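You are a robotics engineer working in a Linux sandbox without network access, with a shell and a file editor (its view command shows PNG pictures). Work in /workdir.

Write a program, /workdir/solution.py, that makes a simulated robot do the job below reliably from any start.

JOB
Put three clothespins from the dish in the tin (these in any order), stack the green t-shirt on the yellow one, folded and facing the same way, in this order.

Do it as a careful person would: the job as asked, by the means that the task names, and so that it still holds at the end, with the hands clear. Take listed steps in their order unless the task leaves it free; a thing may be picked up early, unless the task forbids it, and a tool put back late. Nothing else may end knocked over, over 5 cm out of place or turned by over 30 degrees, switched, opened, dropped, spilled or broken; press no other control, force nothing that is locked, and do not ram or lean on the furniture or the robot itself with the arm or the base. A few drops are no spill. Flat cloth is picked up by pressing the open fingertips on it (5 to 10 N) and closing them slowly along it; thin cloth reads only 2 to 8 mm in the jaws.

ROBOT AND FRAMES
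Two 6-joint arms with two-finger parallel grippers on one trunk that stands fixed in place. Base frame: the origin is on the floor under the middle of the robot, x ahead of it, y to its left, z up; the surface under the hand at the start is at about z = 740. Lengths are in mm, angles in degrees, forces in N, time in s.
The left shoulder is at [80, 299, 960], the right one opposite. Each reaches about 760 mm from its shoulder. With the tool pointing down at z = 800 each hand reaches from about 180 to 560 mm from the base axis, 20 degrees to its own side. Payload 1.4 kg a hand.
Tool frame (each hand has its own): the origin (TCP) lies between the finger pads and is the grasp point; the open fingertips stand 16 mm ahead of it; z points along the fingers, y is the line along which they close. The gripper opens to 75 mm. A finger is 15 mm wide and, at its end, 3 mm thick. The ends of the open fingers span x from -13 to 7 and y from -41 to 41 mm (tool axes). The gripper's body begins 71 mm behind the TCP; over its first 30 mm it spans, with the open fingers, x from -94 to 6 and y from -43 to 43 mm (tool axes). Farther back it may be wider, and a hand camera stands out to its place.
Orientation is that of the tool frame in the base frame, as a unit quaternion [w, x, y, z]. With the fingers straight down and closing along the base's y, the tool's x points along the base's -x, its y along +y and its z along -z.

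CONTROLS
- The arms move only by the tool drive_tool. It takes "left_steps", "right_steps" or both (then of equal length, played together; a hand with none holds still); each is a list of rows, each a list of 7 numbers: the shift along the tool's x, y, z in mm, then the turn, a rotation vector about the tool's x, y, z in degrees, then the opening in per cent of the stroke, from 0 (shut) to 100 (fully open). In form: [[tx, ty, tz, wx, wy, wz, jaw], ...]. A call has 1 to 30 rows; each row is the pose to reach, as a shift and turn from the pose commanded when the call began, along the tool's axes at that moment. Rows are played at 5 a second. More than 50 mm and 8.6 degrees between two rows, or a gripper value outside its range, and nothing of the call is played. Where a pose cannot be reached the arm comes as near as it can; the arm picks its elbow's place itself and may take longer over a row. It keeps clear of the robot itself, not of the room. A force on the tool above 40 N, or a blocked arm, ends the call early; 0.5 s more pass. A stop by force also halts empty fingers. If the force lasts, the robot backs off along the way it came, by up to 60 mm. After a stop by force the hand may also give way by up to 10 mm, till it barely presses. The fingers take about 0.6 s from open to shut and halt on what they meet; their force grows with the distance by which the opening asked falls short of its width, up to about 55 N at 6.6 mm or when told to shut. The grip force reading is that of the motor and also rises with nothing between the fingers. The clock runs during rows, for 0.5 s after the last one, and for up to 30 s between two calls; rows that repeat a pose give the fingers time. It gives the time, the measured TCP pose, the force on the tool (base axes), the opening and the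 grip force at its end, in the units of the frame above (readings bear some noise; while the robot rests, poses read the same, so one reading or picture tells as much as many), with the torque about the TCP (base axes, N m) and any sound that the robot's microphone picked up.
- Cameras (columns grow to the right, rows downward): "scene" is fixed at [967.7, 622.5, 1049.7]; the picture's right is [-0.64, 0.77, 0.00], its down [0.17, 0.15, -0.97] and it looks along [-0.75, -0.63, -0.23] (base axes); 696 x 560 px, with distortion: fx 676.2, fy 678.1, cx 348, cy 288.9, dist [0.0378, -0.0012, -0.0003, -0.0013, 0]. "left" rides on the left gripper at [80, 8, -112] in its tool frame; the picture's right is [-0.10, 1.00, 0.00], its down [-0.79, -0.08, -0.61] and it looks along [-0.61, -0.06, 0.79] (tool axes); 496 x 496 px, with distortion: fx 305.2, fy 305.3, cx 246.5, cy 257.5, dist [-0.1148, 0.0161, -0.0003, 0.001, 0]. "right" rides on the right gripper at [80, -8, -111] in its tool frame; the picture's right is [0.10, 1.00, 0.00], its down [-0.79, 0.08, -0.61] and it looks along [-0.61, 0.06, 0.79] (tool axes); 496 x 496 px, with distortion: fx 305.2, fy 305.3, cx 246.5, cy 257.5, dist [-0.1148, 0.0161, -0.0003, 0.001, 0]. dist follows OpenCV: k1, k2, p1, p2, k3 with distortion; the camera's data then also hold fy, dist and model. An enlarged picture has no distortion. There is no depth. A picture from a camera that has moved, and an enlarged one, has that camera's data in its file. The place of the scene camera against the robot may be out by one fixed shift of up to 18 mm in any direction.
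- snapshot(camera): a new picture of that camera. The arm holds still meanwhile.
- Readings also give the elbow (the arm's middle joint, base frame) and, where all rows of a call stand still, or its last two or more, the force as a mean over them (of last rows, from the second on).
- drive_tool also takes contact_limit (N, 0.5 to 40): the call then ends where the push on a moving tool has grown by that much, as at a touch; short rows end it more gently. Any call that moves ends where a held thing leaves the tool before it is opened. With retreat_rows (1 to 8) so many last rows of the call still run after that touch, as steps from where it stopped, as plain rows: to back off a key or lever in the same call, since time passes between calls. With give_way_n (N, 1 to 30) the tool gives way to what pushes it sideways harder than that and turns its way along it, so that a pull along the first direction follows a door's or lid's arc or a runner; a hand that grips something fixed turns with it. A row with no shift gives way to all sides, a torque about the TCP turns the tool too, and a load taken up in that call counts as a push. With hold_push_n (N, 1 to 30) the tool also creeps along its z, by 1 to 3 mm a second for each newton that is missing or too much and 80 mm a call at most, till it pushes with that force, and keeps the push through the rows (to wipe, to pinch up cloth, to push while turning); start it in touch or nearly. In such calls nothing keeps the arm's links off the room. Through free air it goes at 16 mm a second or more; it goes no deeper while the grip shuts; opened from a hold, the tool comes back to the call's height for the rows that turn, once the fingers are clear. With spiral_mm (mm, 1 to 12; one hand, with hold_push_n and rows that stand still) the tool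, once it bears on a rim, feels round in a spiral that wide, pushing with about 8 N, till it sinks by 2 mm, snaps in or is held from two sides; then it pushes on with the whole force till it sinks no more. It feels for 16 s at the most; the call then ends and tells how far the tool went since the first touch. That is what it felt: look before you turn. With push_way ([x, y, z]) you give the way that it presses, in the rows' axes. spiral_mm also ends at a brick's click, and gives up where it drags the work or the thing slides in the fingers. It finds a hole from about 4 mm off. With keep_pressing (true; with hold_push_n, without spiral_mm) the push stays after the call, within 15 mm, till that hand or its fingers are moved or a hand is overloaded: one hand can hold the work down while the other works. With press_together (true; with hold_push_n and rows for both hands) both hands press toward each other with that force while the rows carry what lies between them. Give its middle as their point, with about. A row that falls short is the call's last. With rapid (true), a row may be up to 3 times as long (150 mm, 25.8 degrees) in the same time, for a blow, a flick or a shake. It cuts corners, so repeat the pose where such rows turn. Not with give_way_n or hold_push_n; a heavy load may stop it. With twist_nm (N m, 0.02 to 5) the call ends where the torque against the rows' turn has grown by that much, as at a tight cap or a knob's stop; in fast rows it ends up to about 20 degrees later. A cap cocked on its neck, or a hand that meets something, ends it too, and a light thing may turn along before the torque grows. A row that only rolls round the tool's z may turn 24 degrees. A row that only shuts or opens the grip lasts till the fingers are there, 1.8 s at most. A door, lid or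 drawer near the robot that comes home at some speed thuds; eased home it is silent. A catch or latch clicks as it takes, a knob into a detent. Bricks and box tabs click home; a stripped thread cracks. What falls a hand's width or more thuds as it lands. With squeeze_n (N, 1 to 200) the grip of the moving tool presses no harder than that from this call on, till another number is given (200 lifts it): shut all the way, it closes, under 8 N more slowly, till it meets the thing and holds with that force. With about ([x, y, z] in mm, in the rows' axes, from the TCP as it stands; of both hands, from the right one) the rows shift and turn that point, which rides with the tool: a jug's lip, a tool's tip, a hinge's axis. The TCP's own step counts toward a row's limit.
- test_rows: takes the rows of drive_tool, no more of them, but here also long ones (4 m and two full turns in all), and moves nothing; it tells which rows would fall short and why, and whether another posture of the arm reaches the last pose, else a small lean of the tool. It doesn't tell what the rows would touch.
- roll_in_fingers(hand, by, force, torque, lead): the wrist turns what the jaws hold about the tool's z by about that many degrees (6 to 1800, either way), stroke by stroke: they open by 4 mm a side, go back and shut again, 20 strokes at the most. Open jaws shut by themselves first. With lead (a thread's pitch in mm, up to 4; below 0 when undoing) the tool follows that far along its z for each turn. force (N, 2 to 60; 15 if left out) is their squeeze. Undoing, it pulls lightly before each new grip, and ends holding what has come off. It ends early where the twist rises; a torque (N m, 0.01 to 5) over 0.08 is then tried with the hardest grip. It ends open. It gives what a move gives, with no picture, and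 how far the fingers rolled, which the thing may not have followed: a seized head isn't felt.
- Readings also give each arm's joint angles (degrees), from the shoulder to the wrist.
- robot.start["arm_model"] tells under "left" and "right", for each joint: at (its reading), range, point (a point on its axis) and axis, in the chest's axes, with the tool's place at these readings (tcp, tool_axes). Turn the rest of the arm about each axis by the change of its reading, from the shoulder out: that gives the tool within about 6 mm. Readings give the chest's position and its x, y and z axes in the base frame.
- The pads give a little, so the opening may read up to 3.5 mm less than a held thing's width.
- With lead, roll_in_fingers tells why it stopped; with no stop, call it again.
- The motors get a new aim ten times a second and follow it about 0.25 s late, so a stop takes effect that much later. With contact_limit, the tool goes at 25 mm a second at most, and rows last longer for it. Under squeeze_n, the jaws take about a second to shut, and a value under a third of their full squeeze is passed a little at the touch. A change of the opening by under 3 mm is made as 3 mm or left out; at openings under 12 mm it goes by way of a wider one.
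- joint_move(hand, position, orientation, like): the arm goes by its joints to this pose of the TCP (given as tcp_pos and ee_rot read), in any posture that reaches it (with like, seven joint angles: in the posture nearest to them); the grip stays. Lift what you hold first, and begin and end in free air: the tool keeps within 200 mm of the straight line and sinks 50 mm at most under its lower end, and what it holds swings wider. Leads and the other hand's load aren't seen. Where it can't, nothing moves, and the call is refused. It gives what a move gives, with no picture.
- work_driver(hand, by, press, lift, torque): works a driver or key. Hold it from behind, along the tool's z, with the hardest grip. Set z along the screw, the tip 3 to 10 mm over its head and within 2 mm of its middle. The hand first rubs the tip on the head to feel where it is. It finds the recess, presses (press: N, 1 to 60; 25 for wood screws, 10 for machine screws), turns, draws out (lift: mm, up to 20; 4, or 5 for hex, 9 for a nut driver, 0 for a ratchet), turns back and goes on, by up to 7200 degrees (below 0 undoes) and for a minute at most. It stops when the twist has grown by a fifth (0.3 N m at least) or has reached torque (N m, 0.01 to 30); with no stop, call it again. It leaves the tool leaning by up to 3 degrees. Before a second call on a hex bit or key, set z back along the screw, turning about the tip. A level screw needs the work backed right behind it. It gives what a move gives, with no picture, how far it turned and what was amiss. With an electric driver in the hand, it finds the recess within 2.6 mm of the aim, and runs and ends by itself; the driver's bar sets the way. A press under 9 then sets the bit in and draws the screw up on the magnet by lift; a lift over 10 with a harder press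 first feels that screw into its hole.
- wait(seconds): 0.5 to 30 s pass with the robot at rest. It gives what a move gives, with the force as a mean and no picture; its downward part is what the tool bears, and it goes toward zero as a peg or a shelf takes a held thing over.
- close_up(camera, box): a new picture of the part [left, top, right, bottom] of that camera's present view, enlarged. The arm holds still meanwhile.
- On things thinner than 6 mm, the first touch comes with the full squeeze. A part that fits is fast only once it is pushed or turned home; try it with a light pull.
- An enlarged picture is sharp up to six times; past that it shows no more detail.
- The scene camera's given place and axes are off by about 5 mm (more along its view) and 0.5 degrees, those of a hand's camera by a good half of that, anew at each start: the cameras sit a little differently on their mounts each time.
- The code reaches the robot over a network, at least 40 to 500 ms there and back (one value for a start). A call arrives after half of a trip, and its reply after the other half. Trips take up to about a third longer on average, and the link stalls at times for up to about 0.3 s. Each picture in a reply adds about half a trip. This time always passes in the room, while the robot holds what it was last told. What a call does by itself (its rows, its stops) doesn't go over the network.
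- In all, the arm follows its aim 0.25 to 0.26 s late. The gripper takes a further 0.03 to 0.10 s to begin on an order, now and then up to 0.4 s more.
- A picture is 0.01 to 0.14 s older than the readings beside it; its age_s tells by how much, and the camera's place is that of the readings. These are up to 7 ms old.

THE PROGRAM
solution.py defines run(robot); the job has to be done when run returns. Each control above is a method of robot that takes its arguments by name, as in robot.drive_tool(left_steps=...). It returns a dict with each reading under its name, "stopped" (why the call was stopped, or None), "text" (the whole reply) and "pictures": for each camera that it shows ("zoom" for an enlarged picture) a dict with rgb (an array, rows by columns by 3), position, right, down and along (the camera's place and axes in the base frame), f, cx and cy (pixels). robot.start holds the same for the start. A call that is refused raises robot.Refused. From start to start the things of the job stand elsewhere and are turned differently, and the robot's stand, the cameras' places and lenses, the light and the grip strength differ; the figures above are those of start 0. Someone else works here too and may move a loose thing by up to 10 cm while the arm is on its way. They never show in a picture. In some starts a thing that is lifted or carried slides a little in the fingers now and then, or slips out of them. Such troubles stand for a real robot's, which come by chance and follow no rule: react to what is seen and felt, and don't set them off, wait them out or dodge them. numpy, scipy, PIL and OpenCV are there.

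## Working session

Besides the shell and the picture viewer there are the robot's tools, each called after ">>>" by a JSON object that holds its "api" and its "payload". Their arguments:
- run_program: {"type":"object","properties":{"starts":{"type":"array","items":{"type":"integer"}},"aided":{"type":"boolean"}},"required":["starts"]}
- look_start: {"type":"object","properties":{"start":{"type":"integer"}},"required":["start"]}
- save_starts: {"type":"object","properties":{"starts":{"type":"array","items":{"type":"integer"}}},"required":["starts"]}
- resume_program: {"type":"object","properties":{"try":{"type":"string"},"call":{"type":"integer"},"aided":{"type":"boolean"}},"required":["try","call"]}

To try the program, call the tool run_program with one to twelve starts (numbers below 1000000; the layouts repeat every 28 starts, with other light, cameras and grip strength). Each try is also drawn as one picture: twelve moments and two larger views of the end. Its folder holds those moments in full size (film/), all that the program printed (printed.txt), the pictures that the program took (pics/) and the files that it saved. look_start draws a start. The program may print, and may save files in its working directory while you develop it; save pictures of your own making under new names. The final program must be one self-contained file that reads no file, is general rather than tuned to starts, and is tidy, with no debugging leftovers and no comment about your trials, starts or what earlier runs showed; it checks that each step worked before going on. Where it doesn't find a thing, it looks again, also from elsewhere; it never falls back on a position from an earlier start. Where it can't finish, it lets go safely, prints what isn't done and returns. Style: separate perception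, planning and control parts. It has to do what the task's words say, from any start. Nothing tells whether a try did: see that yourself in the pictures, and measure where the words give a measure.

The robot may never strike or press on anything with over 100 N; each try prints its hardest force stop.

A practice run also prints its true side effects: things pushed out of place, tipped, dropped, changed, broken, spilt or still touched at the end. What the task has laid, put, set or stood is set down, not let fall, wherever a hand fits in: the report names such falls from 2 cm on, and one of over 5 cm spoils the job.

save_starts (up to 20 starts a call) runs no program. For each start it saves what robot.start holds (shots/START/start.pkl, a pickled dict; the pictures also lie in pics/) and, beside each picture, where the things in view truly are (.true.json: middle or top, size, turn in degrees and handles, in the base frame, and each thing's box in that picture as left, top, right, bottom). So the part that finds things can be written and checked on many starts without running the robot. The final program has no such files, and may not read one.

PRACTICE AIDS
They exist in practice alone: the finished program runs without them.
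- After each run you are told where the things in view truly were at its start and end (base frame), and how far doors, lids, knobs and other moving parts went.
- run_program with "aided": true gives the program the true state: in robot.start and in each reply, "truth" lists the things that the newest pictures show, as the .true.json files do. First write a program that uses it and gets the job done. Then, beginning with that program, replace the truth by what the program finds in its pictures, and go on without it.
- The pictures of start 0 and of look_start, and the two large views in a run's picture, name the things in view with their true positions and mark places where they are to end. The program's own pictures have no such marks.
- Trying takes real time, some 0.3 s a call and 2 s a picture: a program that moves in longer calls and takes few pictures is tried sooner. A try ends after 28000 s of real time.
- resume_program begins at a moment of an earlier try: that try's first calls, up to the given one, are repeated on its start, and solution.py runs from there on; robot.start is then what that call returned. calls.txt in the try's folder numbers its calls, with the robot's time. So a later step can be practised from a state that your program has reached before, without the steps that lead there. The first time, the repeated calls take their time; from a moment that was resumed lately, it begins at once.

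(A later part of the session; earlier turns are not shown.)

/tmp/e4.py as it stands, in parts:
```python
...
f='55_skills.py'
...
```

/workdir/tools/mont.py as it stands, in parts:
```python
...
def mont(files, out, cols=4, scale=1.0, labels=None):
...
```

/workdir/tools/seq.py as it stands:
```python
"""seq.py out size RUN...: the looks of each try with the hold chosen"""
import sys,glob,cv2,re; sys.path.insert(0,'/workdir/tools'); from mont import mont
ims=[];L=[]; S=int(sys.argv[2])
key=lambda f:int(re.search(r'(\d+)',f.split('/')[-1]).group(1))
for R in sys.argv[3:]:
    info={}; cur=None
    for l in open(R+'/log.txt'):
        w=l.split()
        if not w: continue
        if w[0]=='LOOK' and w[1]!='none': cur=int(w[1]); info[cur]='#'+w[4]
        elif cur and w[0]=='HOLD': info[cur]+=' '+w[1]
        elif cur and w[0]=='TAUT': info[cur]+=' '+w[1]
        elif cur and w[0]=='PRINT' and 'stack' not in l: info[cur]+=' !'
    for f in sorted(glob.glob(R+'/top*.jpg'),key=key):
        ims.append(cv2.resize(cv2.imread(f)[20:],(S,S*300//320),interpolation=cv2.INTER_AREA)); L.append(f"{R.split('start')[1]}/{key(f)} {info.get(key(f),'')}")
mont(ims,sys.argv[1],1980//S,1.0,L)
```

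View /workdir/v/a.jpg

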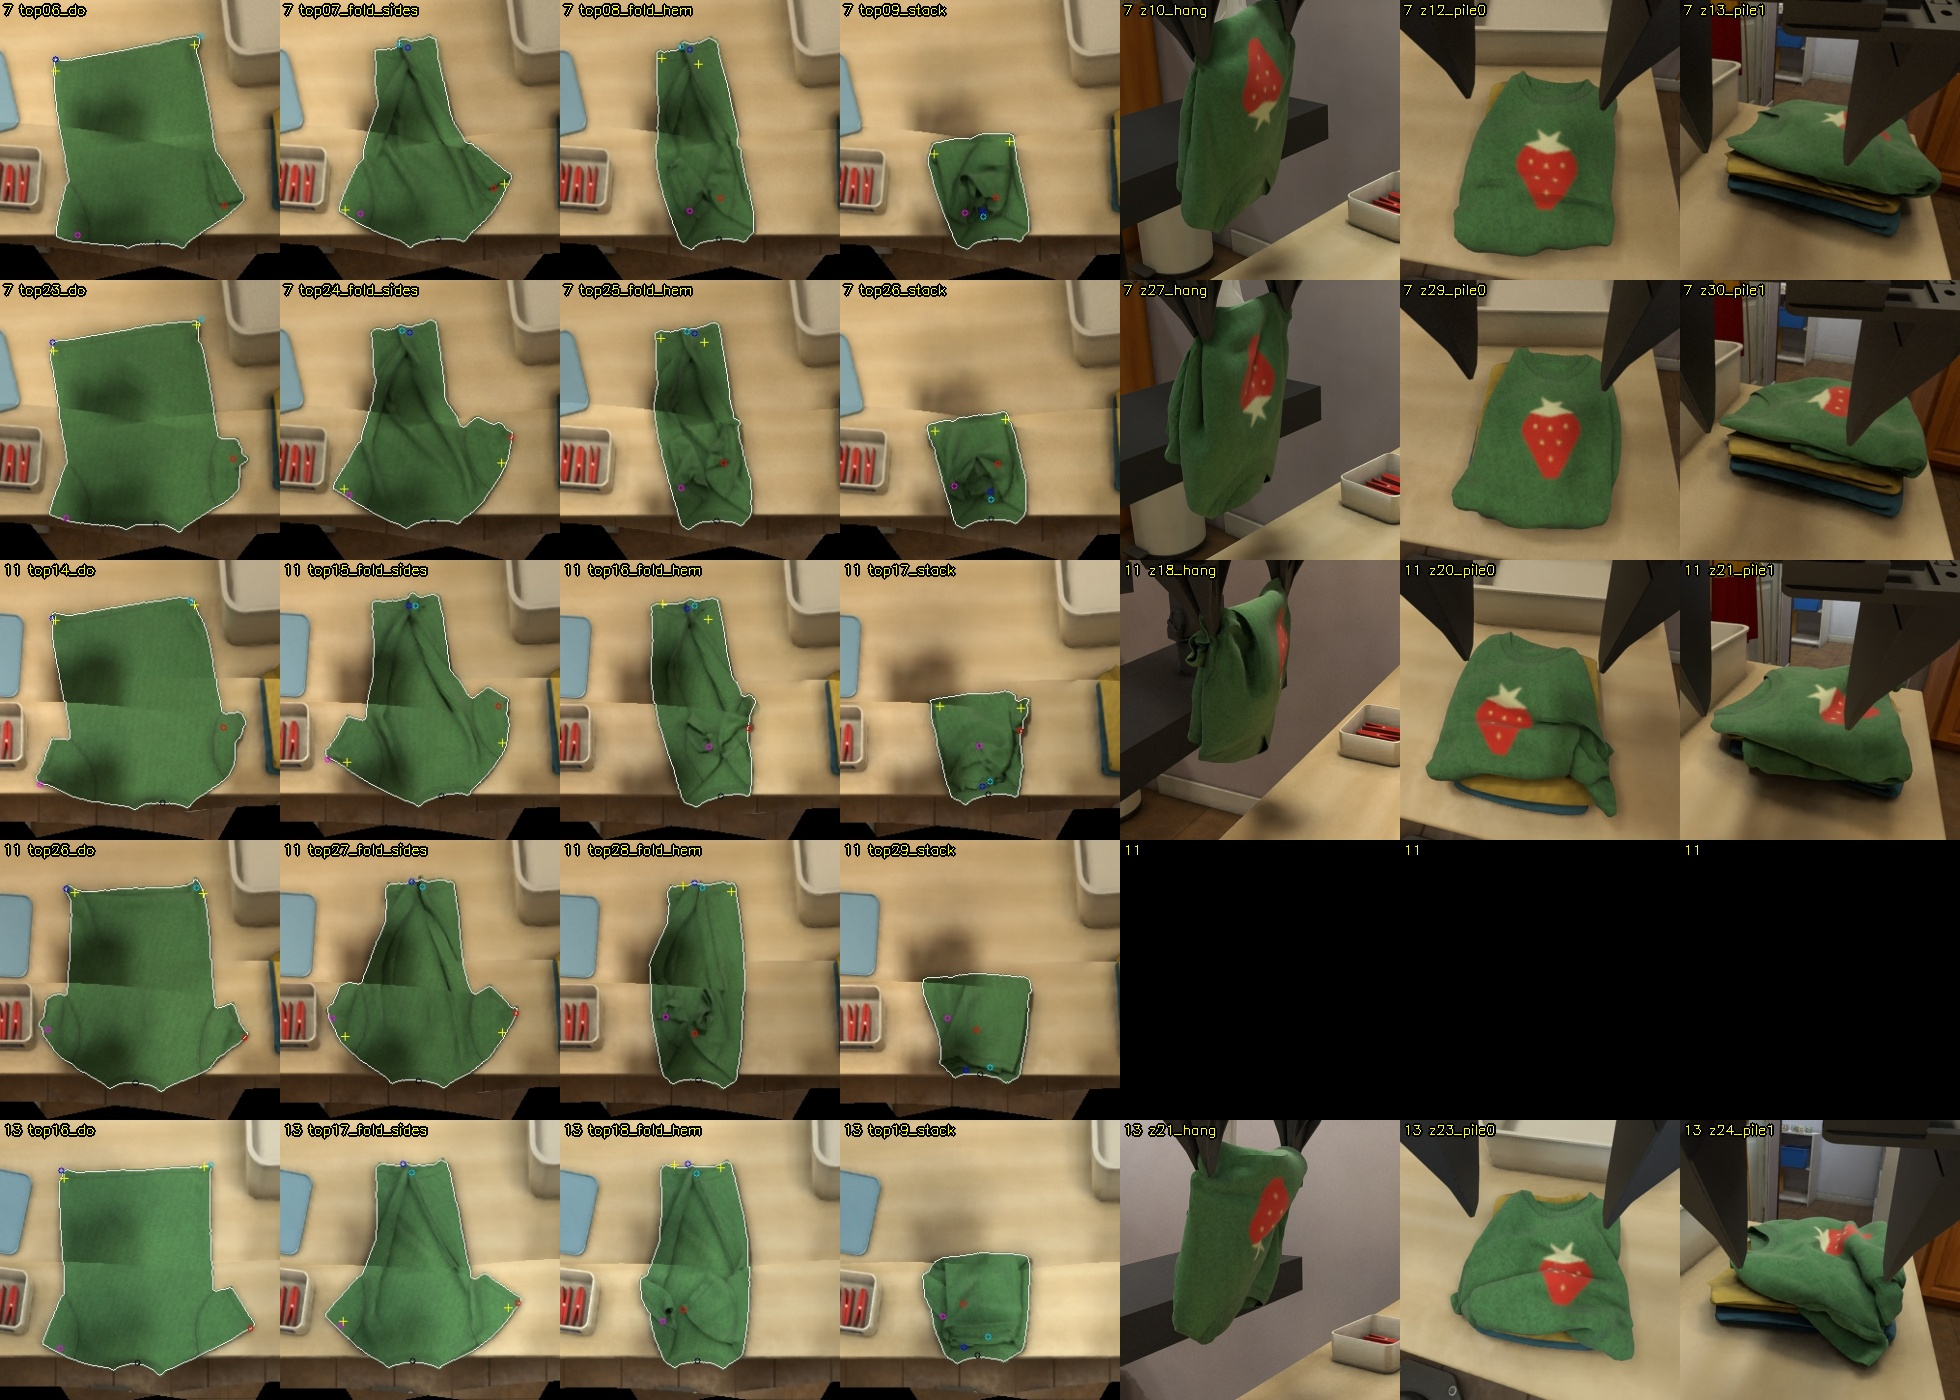

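View /workdir/v/b.jpg

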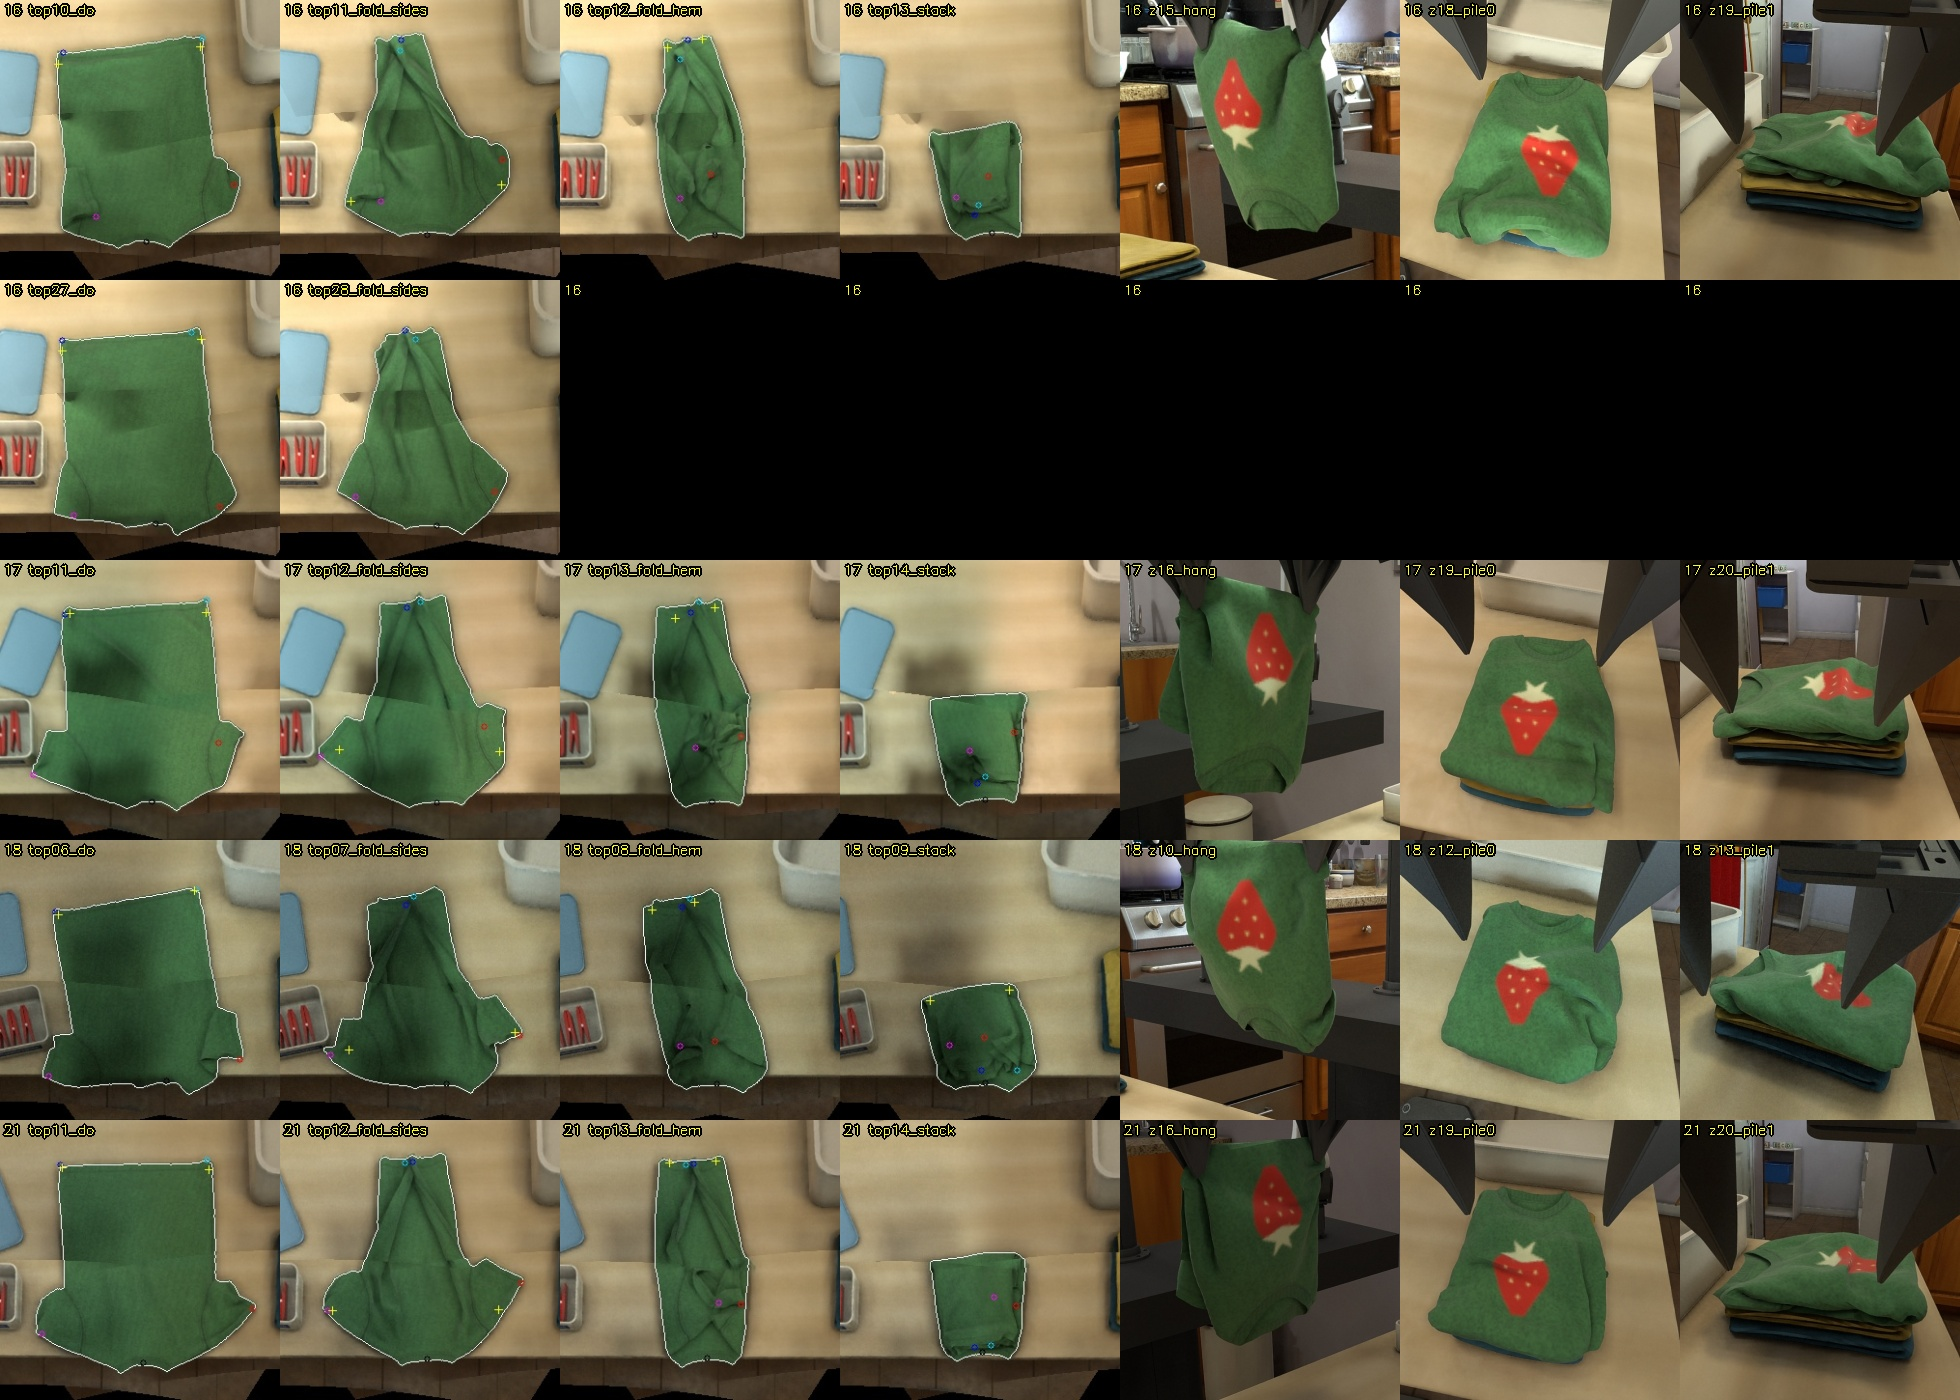

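View /workdir/v/c.jpg

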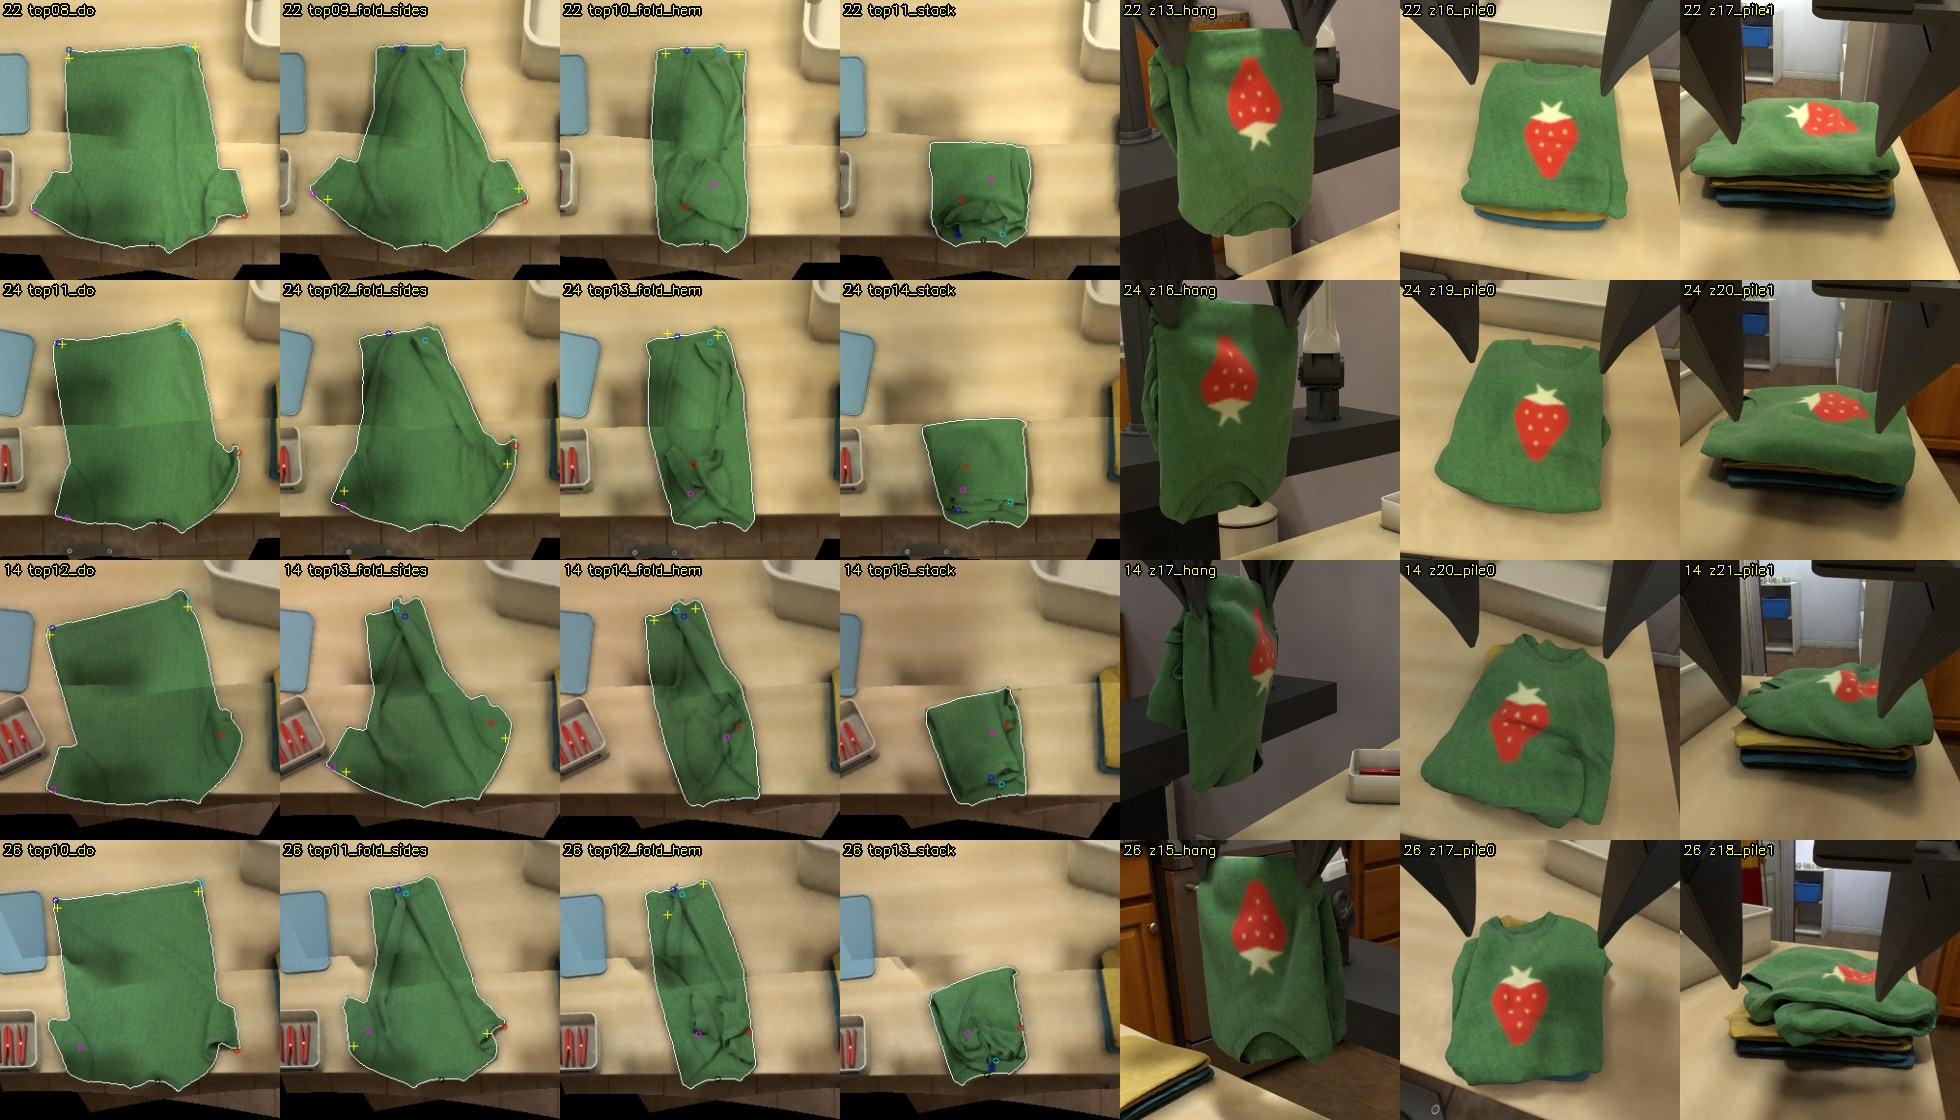

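```bash
cd /workdir; grep -h FINAL runs/025_start{22,21,14}/log.txt | cut -c1-1500; python3 tools/seq.py v/a.jpg 180 runs/025_start{8,13,18,11}
```

```text
FINAL {'name': 'green t-shirt', 'centre': [428.0, -408.0, 797.0], 'corners': [[332.0, -498.0, 798.0], [552.0, -481.0, 775.0], [539.0, -308.0, 786.0], [334.0, -318.0, 797.0]], 'top_z': 823.0, 'own_corners': [[493.0, -361.0, 792.0], [479.0, -476.0, 784.0], [475.0, -394.0, 792.0], [482.0, -420.0, 803.0]], 'lies_open': 0.29, 'neck': [554.0, -414.0, 781.0]} {'name': 'folded yellow t-shirt', 'centre': [436.0, -401.0, 771.0], 'size': [189.0, 229.0, 21.0], 'yaw': -87.0, 'tilt': 0, 'foot_top_z': [761.0, 782.0]}
FINAL {'name': 'green t-shirt', 'centre': [412.0, -380.0, 796.0], 'corners': [[337.0, -468.0, 797.0], [538.0, -444.0, 787.0], [550.0, -308.0, 778.0], [329.0, -290.0, 808.0]], 'top_z': 825.0, 'own_corners': [[491.0, -352.0, 793.0], [484.0, -431.0, 786.0], [430.0, -469.0, 790.0], [459.0, -381.0, 788.0]], 'lies_open': 0.28, 'neck': [543.0, -363.0, 783.0]} {'name': 'folded yellow t-shirt', 'centre': [439.0, -379.0, 771.0], 'size': [189.0, 229.0, 21.0], 'yaw': -90.0, 'tilt': 0, 'foot_top_z': [761.0, 782.0]}
FINAL {'name': 'green t-shirt', 'centre': [396.0, -397.0, 799.0], 'corners': [[513.0, -487.0, 787.0], [533.0, -347.0, 791.0], [322.0, -291.0, 805.0], [314.0, -478.0, 799.0]], 'top_z': 835.0, 'own_corners': [[449.0, -399.0, 786.0], [445.0, -425.0, 790.0], [415.0, -490.0, 782.0], [421.0, -394.0, 796.0]], 'lies_open': 0.29, 'neck': [536.0, -404.0, 791.0]} {'name': 'folded yellow t-shirt', 'centre': [435.0, -393.0, 771.0], 'size': [189.0, 229.0, 21.0], 'yaw': -89.0, 'tilt': 0, 'foot_top_z': [761.0, 782.0]}
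```

View /workdir/v/a.jpg

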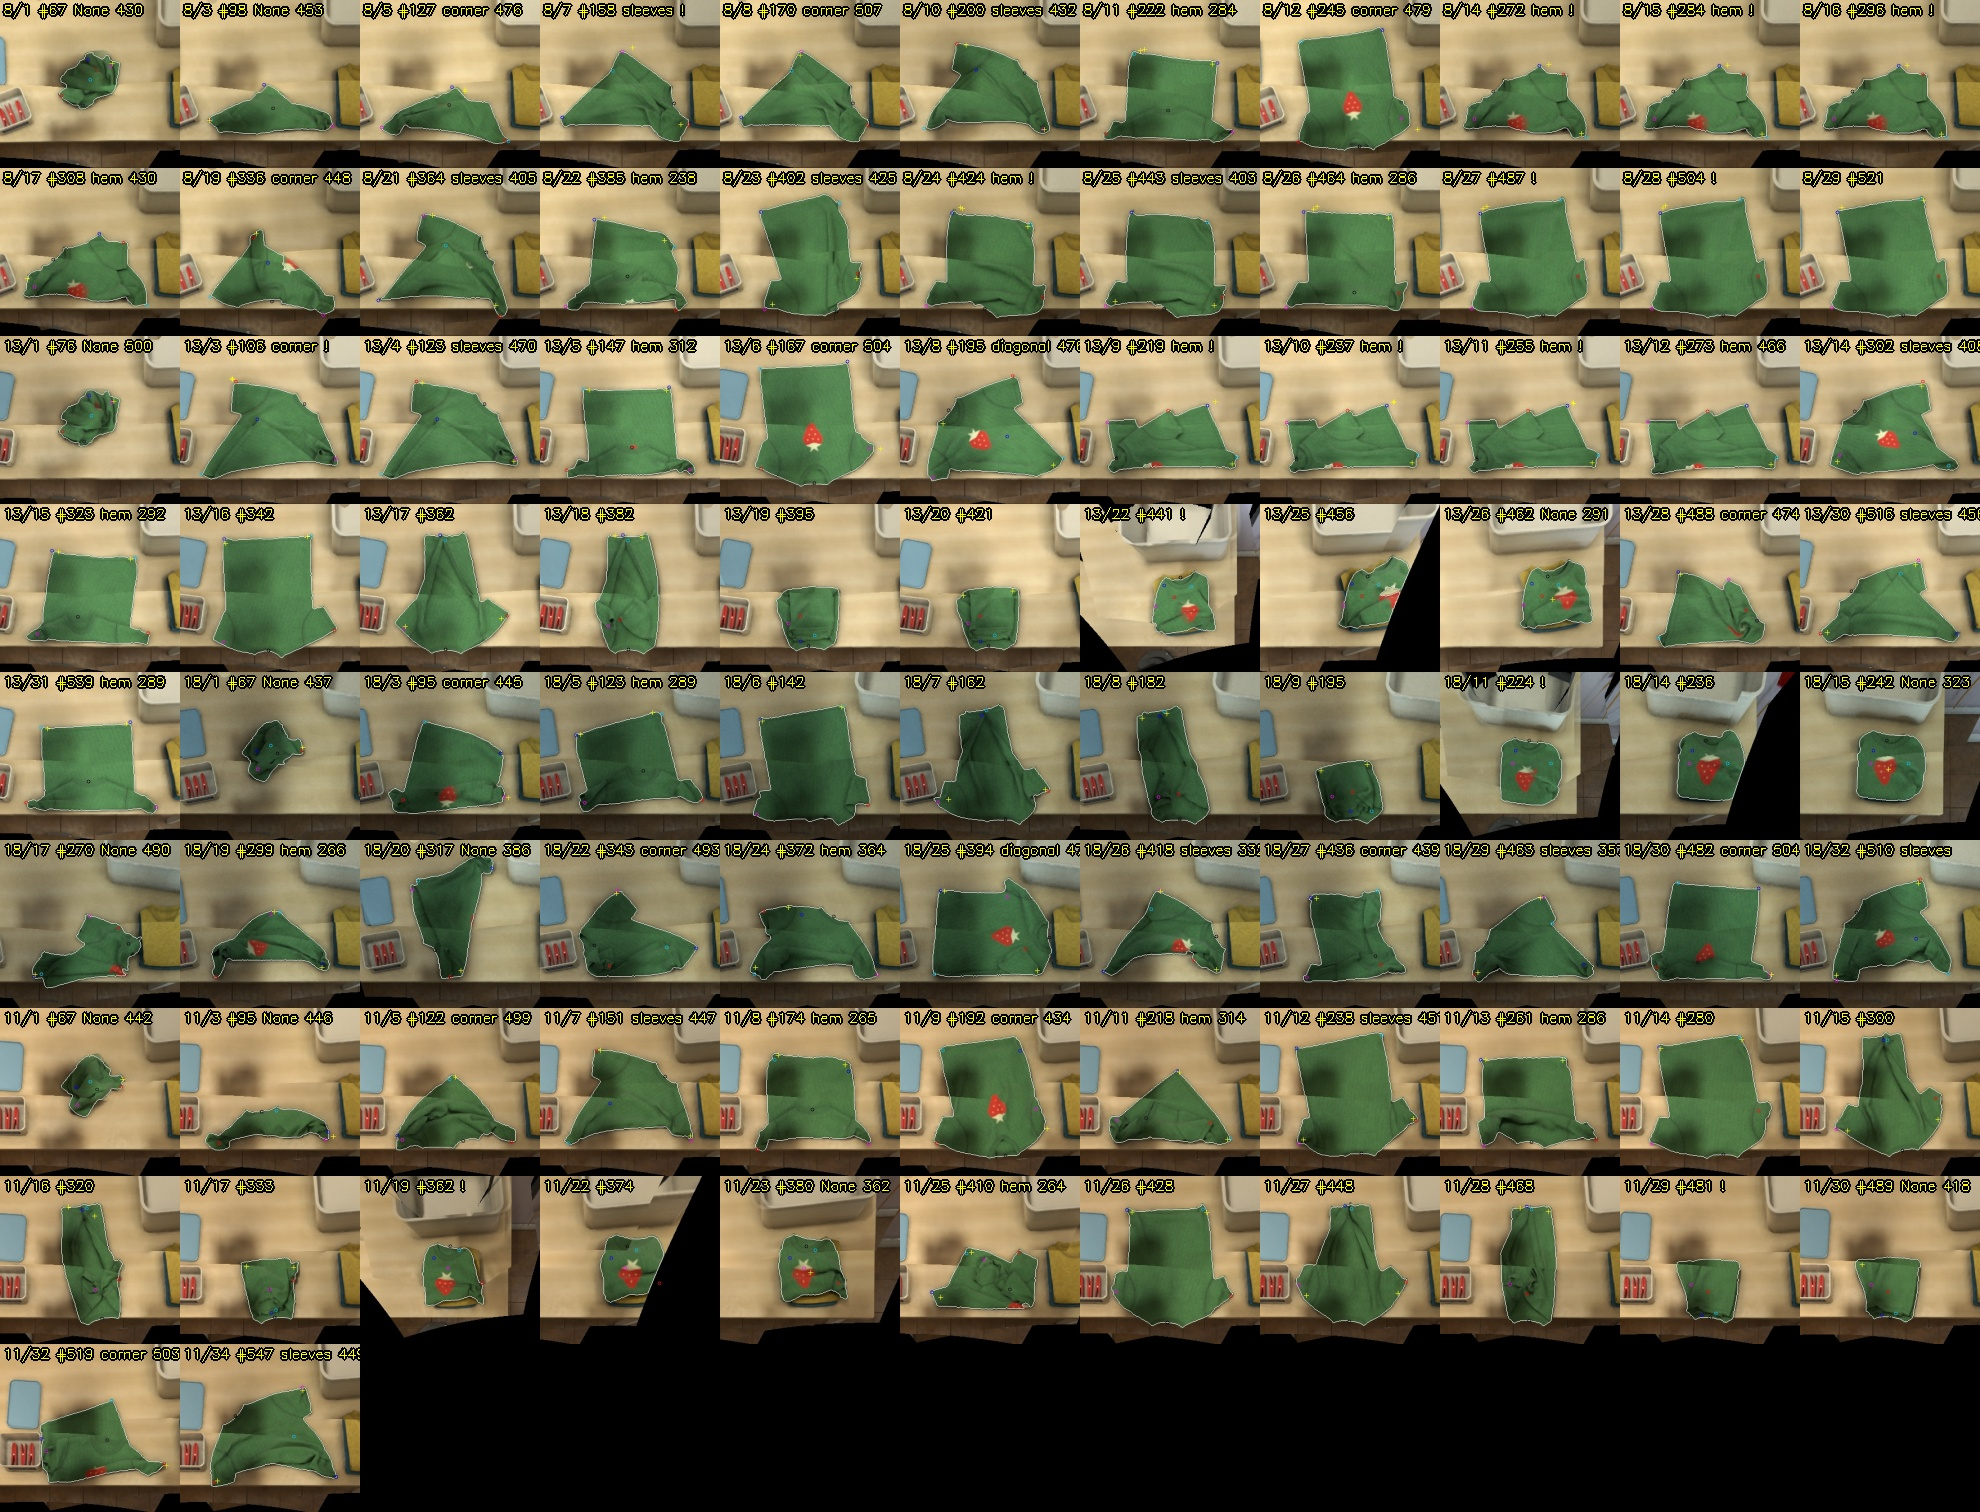

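```bash
cd /workdir; cut -c1-200 runs/025_start8/log.txt | grep -n -A14 -E "^LOOK (7|14|27) " | grep -v -E "FLAT|^--" | head -70; cut -c1-200 runs/025_start13/log.txt | grep -A22 -E "^LOOK (9) " | grep -v -E "FLAT|^--"; grep -h "^CAL" runs/025_start{8,13}/log.txt | cut -c1-200; ls runs/025_start8/hov* runs/025_start13/hov* | xargs -n1 basename | tr '\n' ' '
```

```text
162:LOOK 7 do call 158 area 73696 middle [416.6 -97.8] emblem 0 {'own_corners': [[360.0, 145.0, 745.0], [527.0, -35.0, 750.0], [334.0, -305.0, 751.0], [594.0, -69.0, 749.0]], 'neck': [411.0, -254.0, 742.0
167-HOLD sleeves
168-#159 t=293.9 real=1118 spread/pinch r12 L [551. -52. 831.] w40.3 F4 R [ 352. -267.  835.] w40.0 F2 
169-HOVER right [ 344.3 -275.1] [-6.  6.]
170-HOVER left [578.2 -71.2] [ 30. -32.]
171-PINCH right [ 335.8 -276.6] 13 0.0
172-PINCH left [ 608.8 -104. ] 53 0.0
173-#162 t=296.8 real=1127 pinch/press_and_close r5 L [600. -97. 780.] w40.3 F7 R [ 338. -275.  776.] w40.0 F2 stopped in row 5 (left hand): the force on the tool passed its limit at 40 N (the readings ar
174-PRINT Trying again: a move was stopped: stopped in row 5 (left hand): the force on the tool passed its limit at 40 N (the readings are from after the stop); the commanded pose is now the measured one.
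175-#163 t=298.4 real=1136 recover/put_down r5 L [598. -97. 961.] w40.3 F10 
176-#164 t=300.1 real=1143 recover/put_down r5 R [ 338. -273.  960.] w40.0 F3 
298:LOOK 14 do call 272 area 67604 middle [399.9 -86.2] emblem 2368 {'own_corners': [[544.0, -119.0, 742.0], [289.0, -288.0, 744.0], [513.0, -205.0, 743.0], [354.0, 110.0, 758.0]], 'neck': [452.0, 45.0, 7
303-HOLD hem
304-#273 t=487.5 real=1989 spread/pinch r10 L [504. -97. 830.] w39.8 F1 R [ 304. -273.  838.] w39.8 F1 
305-HOVER right [ 305.2 -272.9] [-2.  4.]
306-HOVER left [ 528.2 -119.2] [ 20. -32.]
307-PINCH right [ 302.8 -268.7] 2 0.0
308-PINCH left [ 548.7 -152.1] 50 0.0
309-#276 t=490.0 real=1997 pinch/press_and_close r5 L [ 540. -144.  777.] w39.8 F6 R [ 300. -270.  759.] w39.8 F2 stopped in row 5 (left hand): the force on the tool passed its limit at 45 N (the readings
310-PRINT Trying again: a move was stopped: stopped in row 5 (left hand): the force on the tool passed its limit at 45 N (the readings are from after the stop); the commanded pose is now the measured one.
311-#277 t=491.9 real=2006 recover/put_down r5 L [ 543. -147.  957.] w39.8 F9 
312-#278 t=493.8 real=2011 recover/put_down r6 R [ 299. -270.  959.] w39.8 F3 
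566:LOOK 27 do call 487 area 131344 middle [446.3 -55.4] emblem 0 {'own_corners': [[617.0, 123.0, 742.0], [666.0, -163.0, 742.0], [392.0, -226.0, 741.0], [277.0, 152.0, 751.0]], 'neck': [252.0, -101.0, 72
569-#488 t=829.8 real=3532 pinch/make_room r7 R [ 297. -474. 1002.] w74.9 F3 
570-#489 t=832.3 real=3534 fold_in/pinch r9 L [585. 116. 834.] w27.8 F1 
571-HOVER left [610.8 117. ] [24. -4.]
572-PINCH left [635.9 112.3] 37 0.0
573-#491 t=834.3 real=3538 pinch/press_and_close r5 L [626. 113. 766.] w27.6 F22 
574-#492 t=836.2 real=3543 press_and_close/shut r6 L [625. 111. 772.] w0.0 F5 
575-#493 t=837.9 real=3545 fold_in/pinch r5 L [606. 112. 830.] w28.3 F2 
576-HOVER left [634.8 113. ] [30. -6.]
577-PINCH left [643.3  98.4] 40 3.0
578-#495 t=839.7 real=3549 pinch/press_and_close r4 L [637.  97. 772.] w28.3 F7 stopped in row 4 (left hand): the force on the tool passed its limit at 40 N (the readings are from after the stop); the com
579-#496 t=841.6 real=3554 press_and_close/shut r6 L [633.  99. 778.] w0.0 F4 
580-PRINT Trying again: a pinch caught no cloth.
LOOK 9 do call 219 area 75740 middle [399.4 -38.4] emblem 608 {'own_corners': [[530.0, -172.0, 742.0], [347.0, -278.0, 742.0], [513.0, -31.0, 741.0], [470.0, 185.0, 746.0]], 'neck': [342.0, 152.0, 752
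HOLD hem
#220 t=361.1 real=1314 spread/pinch r11 L [ 493. -134.  828.] w39.7 F1 R [ 321. -260.  838.] w40.3 F1 
HOVER right [ 321.2 -258.9] [2. 0.]
HOVER left [ 519.  -162.5] [ 26. -36.]
PINCH right [ 323.9 -259.1] 3 0.0
PINCH left [ 545.6 -198.6] 54 0.0
#223 t=363.4 real=1321 pinch/press_and_close r5 L [ 539. -189.  773.] w39.4 F4 R [ 324. -261.  763.] w40.3 F2 stopped in row 5 (left hand): the force on the tool passed its limit at 40 N (the readings
#224 t=365.2 real=1331 press_and_close/shut r6 L [ 536. -188.  777.] w0.0 F12 R [ 325. -261.  772.] w2.6 F2 
#225 t=366.8 real=1340 spread/pinch r5 L [ 514. -169.  815.] w40.0 F4 
HOVER left [ 545.  -198.5] [ 36. -40.]
PINCH left [ 544.3 -198.5] 54 3.0
#227 t=368.6 real=1351 pinch/press_and_close r4 L [ 535. -191.  773.] w40.0 F3 stopped in row 4 (left hand): the force on the tool passed its limit at 40 N (the readings are from after the stop); the 
#228 t=370.4 real=1359 press_and_close/shut r6 L [ 534. -191.  778.] w0.0 F11 
PRINT Trying again: a pinch caught no cloth.
#229 t=372.1 real=1371 recover/put_down r5 L [ 536. -190.  962.] w40.0 F9 
#230 t=375.3 real=1395 put_down/make_room r13 L [ 302.  386. 1001.] w75.1 F4 
#231 t=377.6 real=1403 put_down/let_go r8 R [ 314. -263.  938.] w50.2 F1 
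#232 t=380.2 real=1405 do/look_at_shirt r10 L [ 290.  100. 1058.] w75.1 F2 R [ 288. -171. 1059.] w75.1 F2 
CAL {'left': array([-1.2,  5.2,  3.1,  1.3,  4.3, -4.2]), 'right': array([ 1. , -1.4,  1.2, -1.8,  1. ,  1.4])} [ 278.1 1107.5   -0.1] lane (np.float64(-303.0), np.float64(164.42706525236426)) {'cloth
CAL {'left': array([ 1.4,  3.2, -1.2, -2.1, -0.2, -3.6]), 'right': array([-1.2,  2.6, -0.5,  0.3,  0. , -0.7])} [ 269.1 1100.    -0. ] lane (np.float64(-294.0819786473412), np.float64(224.289689181084
hov079.jpg hov109.jpg hov113.jpg hov125.jpg hov126.jpg hov149.jpg hov150.jpg hov170.jpg hov197.jpg hov198.jpg hov221.jpg hov222.jpg hov226.jpg hov239.jpg hov240.jpg hov244.jpg hov257.jpg hov258.jpg hov262.jpg hov276.jpg hov304.jpg hov305.jpg hov325.jpg hov326.jpg hov345.jpg hov352.jpg hov365.jpg hov372.jpg hov384.jpg hov385.jpg hov423.jpg hov424.jpg hov465.jpg hov491.jpg hov518.jpg hov519.jpg hov541.jpg hov542.jpg hov070.jpg hov101.jpg hov130.jpg hov134.jpg hov160.jpg hov161.jpg hov173.jpg hov202.jpg hov203.jpg hov224.jpg hov225.jpg hov229.jpg hov248.jpg hov274.jpg hov275.jpg hov286.jpg hov287.jpg hov298.jpg hov299.jpg hov311.jpg hov339.jpg hov366.jpg hov367.jpg hov387.jpg hov388.jpg hov404.jpg hov405.jpg hov426.jpg hov427.jpg hov432.jpg hov445.jpg hov446.jpg hov466.jpg hov467.jpg hov471.jpg hov490.jpg hov494.jpg hov507.jpg hov511.jpg hov524.jpg hov531.jpg 
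```

```bash
cd /workdir; cat tools/mont.py; python3 - <<'E'
import sys,cv2; sys.path.insert(0,'tools'); from mont import mont
F=['runs/025_start8/hov%03d.jpg'%k for k in (161,275,490,494,427,467)]+['runs/025_start13/hov%03d.jpg'%k for k in (109,222,226,325)]
mont([cv2.imread(f) for f in F],'v/a.jpg',5,1.0,[f[9:] for f in F])
E
```

```text
import sys, cv2, numpy as np
def mont(files, out, cols=4, scale=1.0, labels=None):
    ims=[cv2.imread(f) if isinstance(f,str) else f for f in files]
    h=max(i.shape[0] for i in ims); w=max(i.shape[1] for i in ims)
    h2,w2=int(h*scale),int(w*scale)
    rows=(len(ims)+cols-1)//cols
    M=np.zeros((rows*h2,cols*w2,3),np.uint8)
    for k,im in enumerate(ims):
        im=cv2.resize(im,(int(im.shape[1]*scale),int(im.shape[0]*scale)),interpolation=cv2.INTER_AREA)
        if im.ndim==2: im=cv2.cvtColor(im,cv2.COLOR_GRAY2BGR)
        lab=labels[k] if labels else (files[k][-28:] if isinstance(files[k],str) else str(k))
        cv2.putText(im,str(lab),(3,14),0,0.45,(0,0,0),3);cv2.putText(im,str(lab),(3,14),0,0.45,(0,255,255),1)
        M[(k//cols)*h2:(k//cols)*h2+im.shape[0],(k%cols)*w2:(k%cols)*w2+im.shape[1]]=im
    cv2.imwrite(out,M)
if __name__=='__main__':
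    mont(sys.argv[4:],sys.argv[1],int(sys.argv[2]),float(sys.argv[3]))
```

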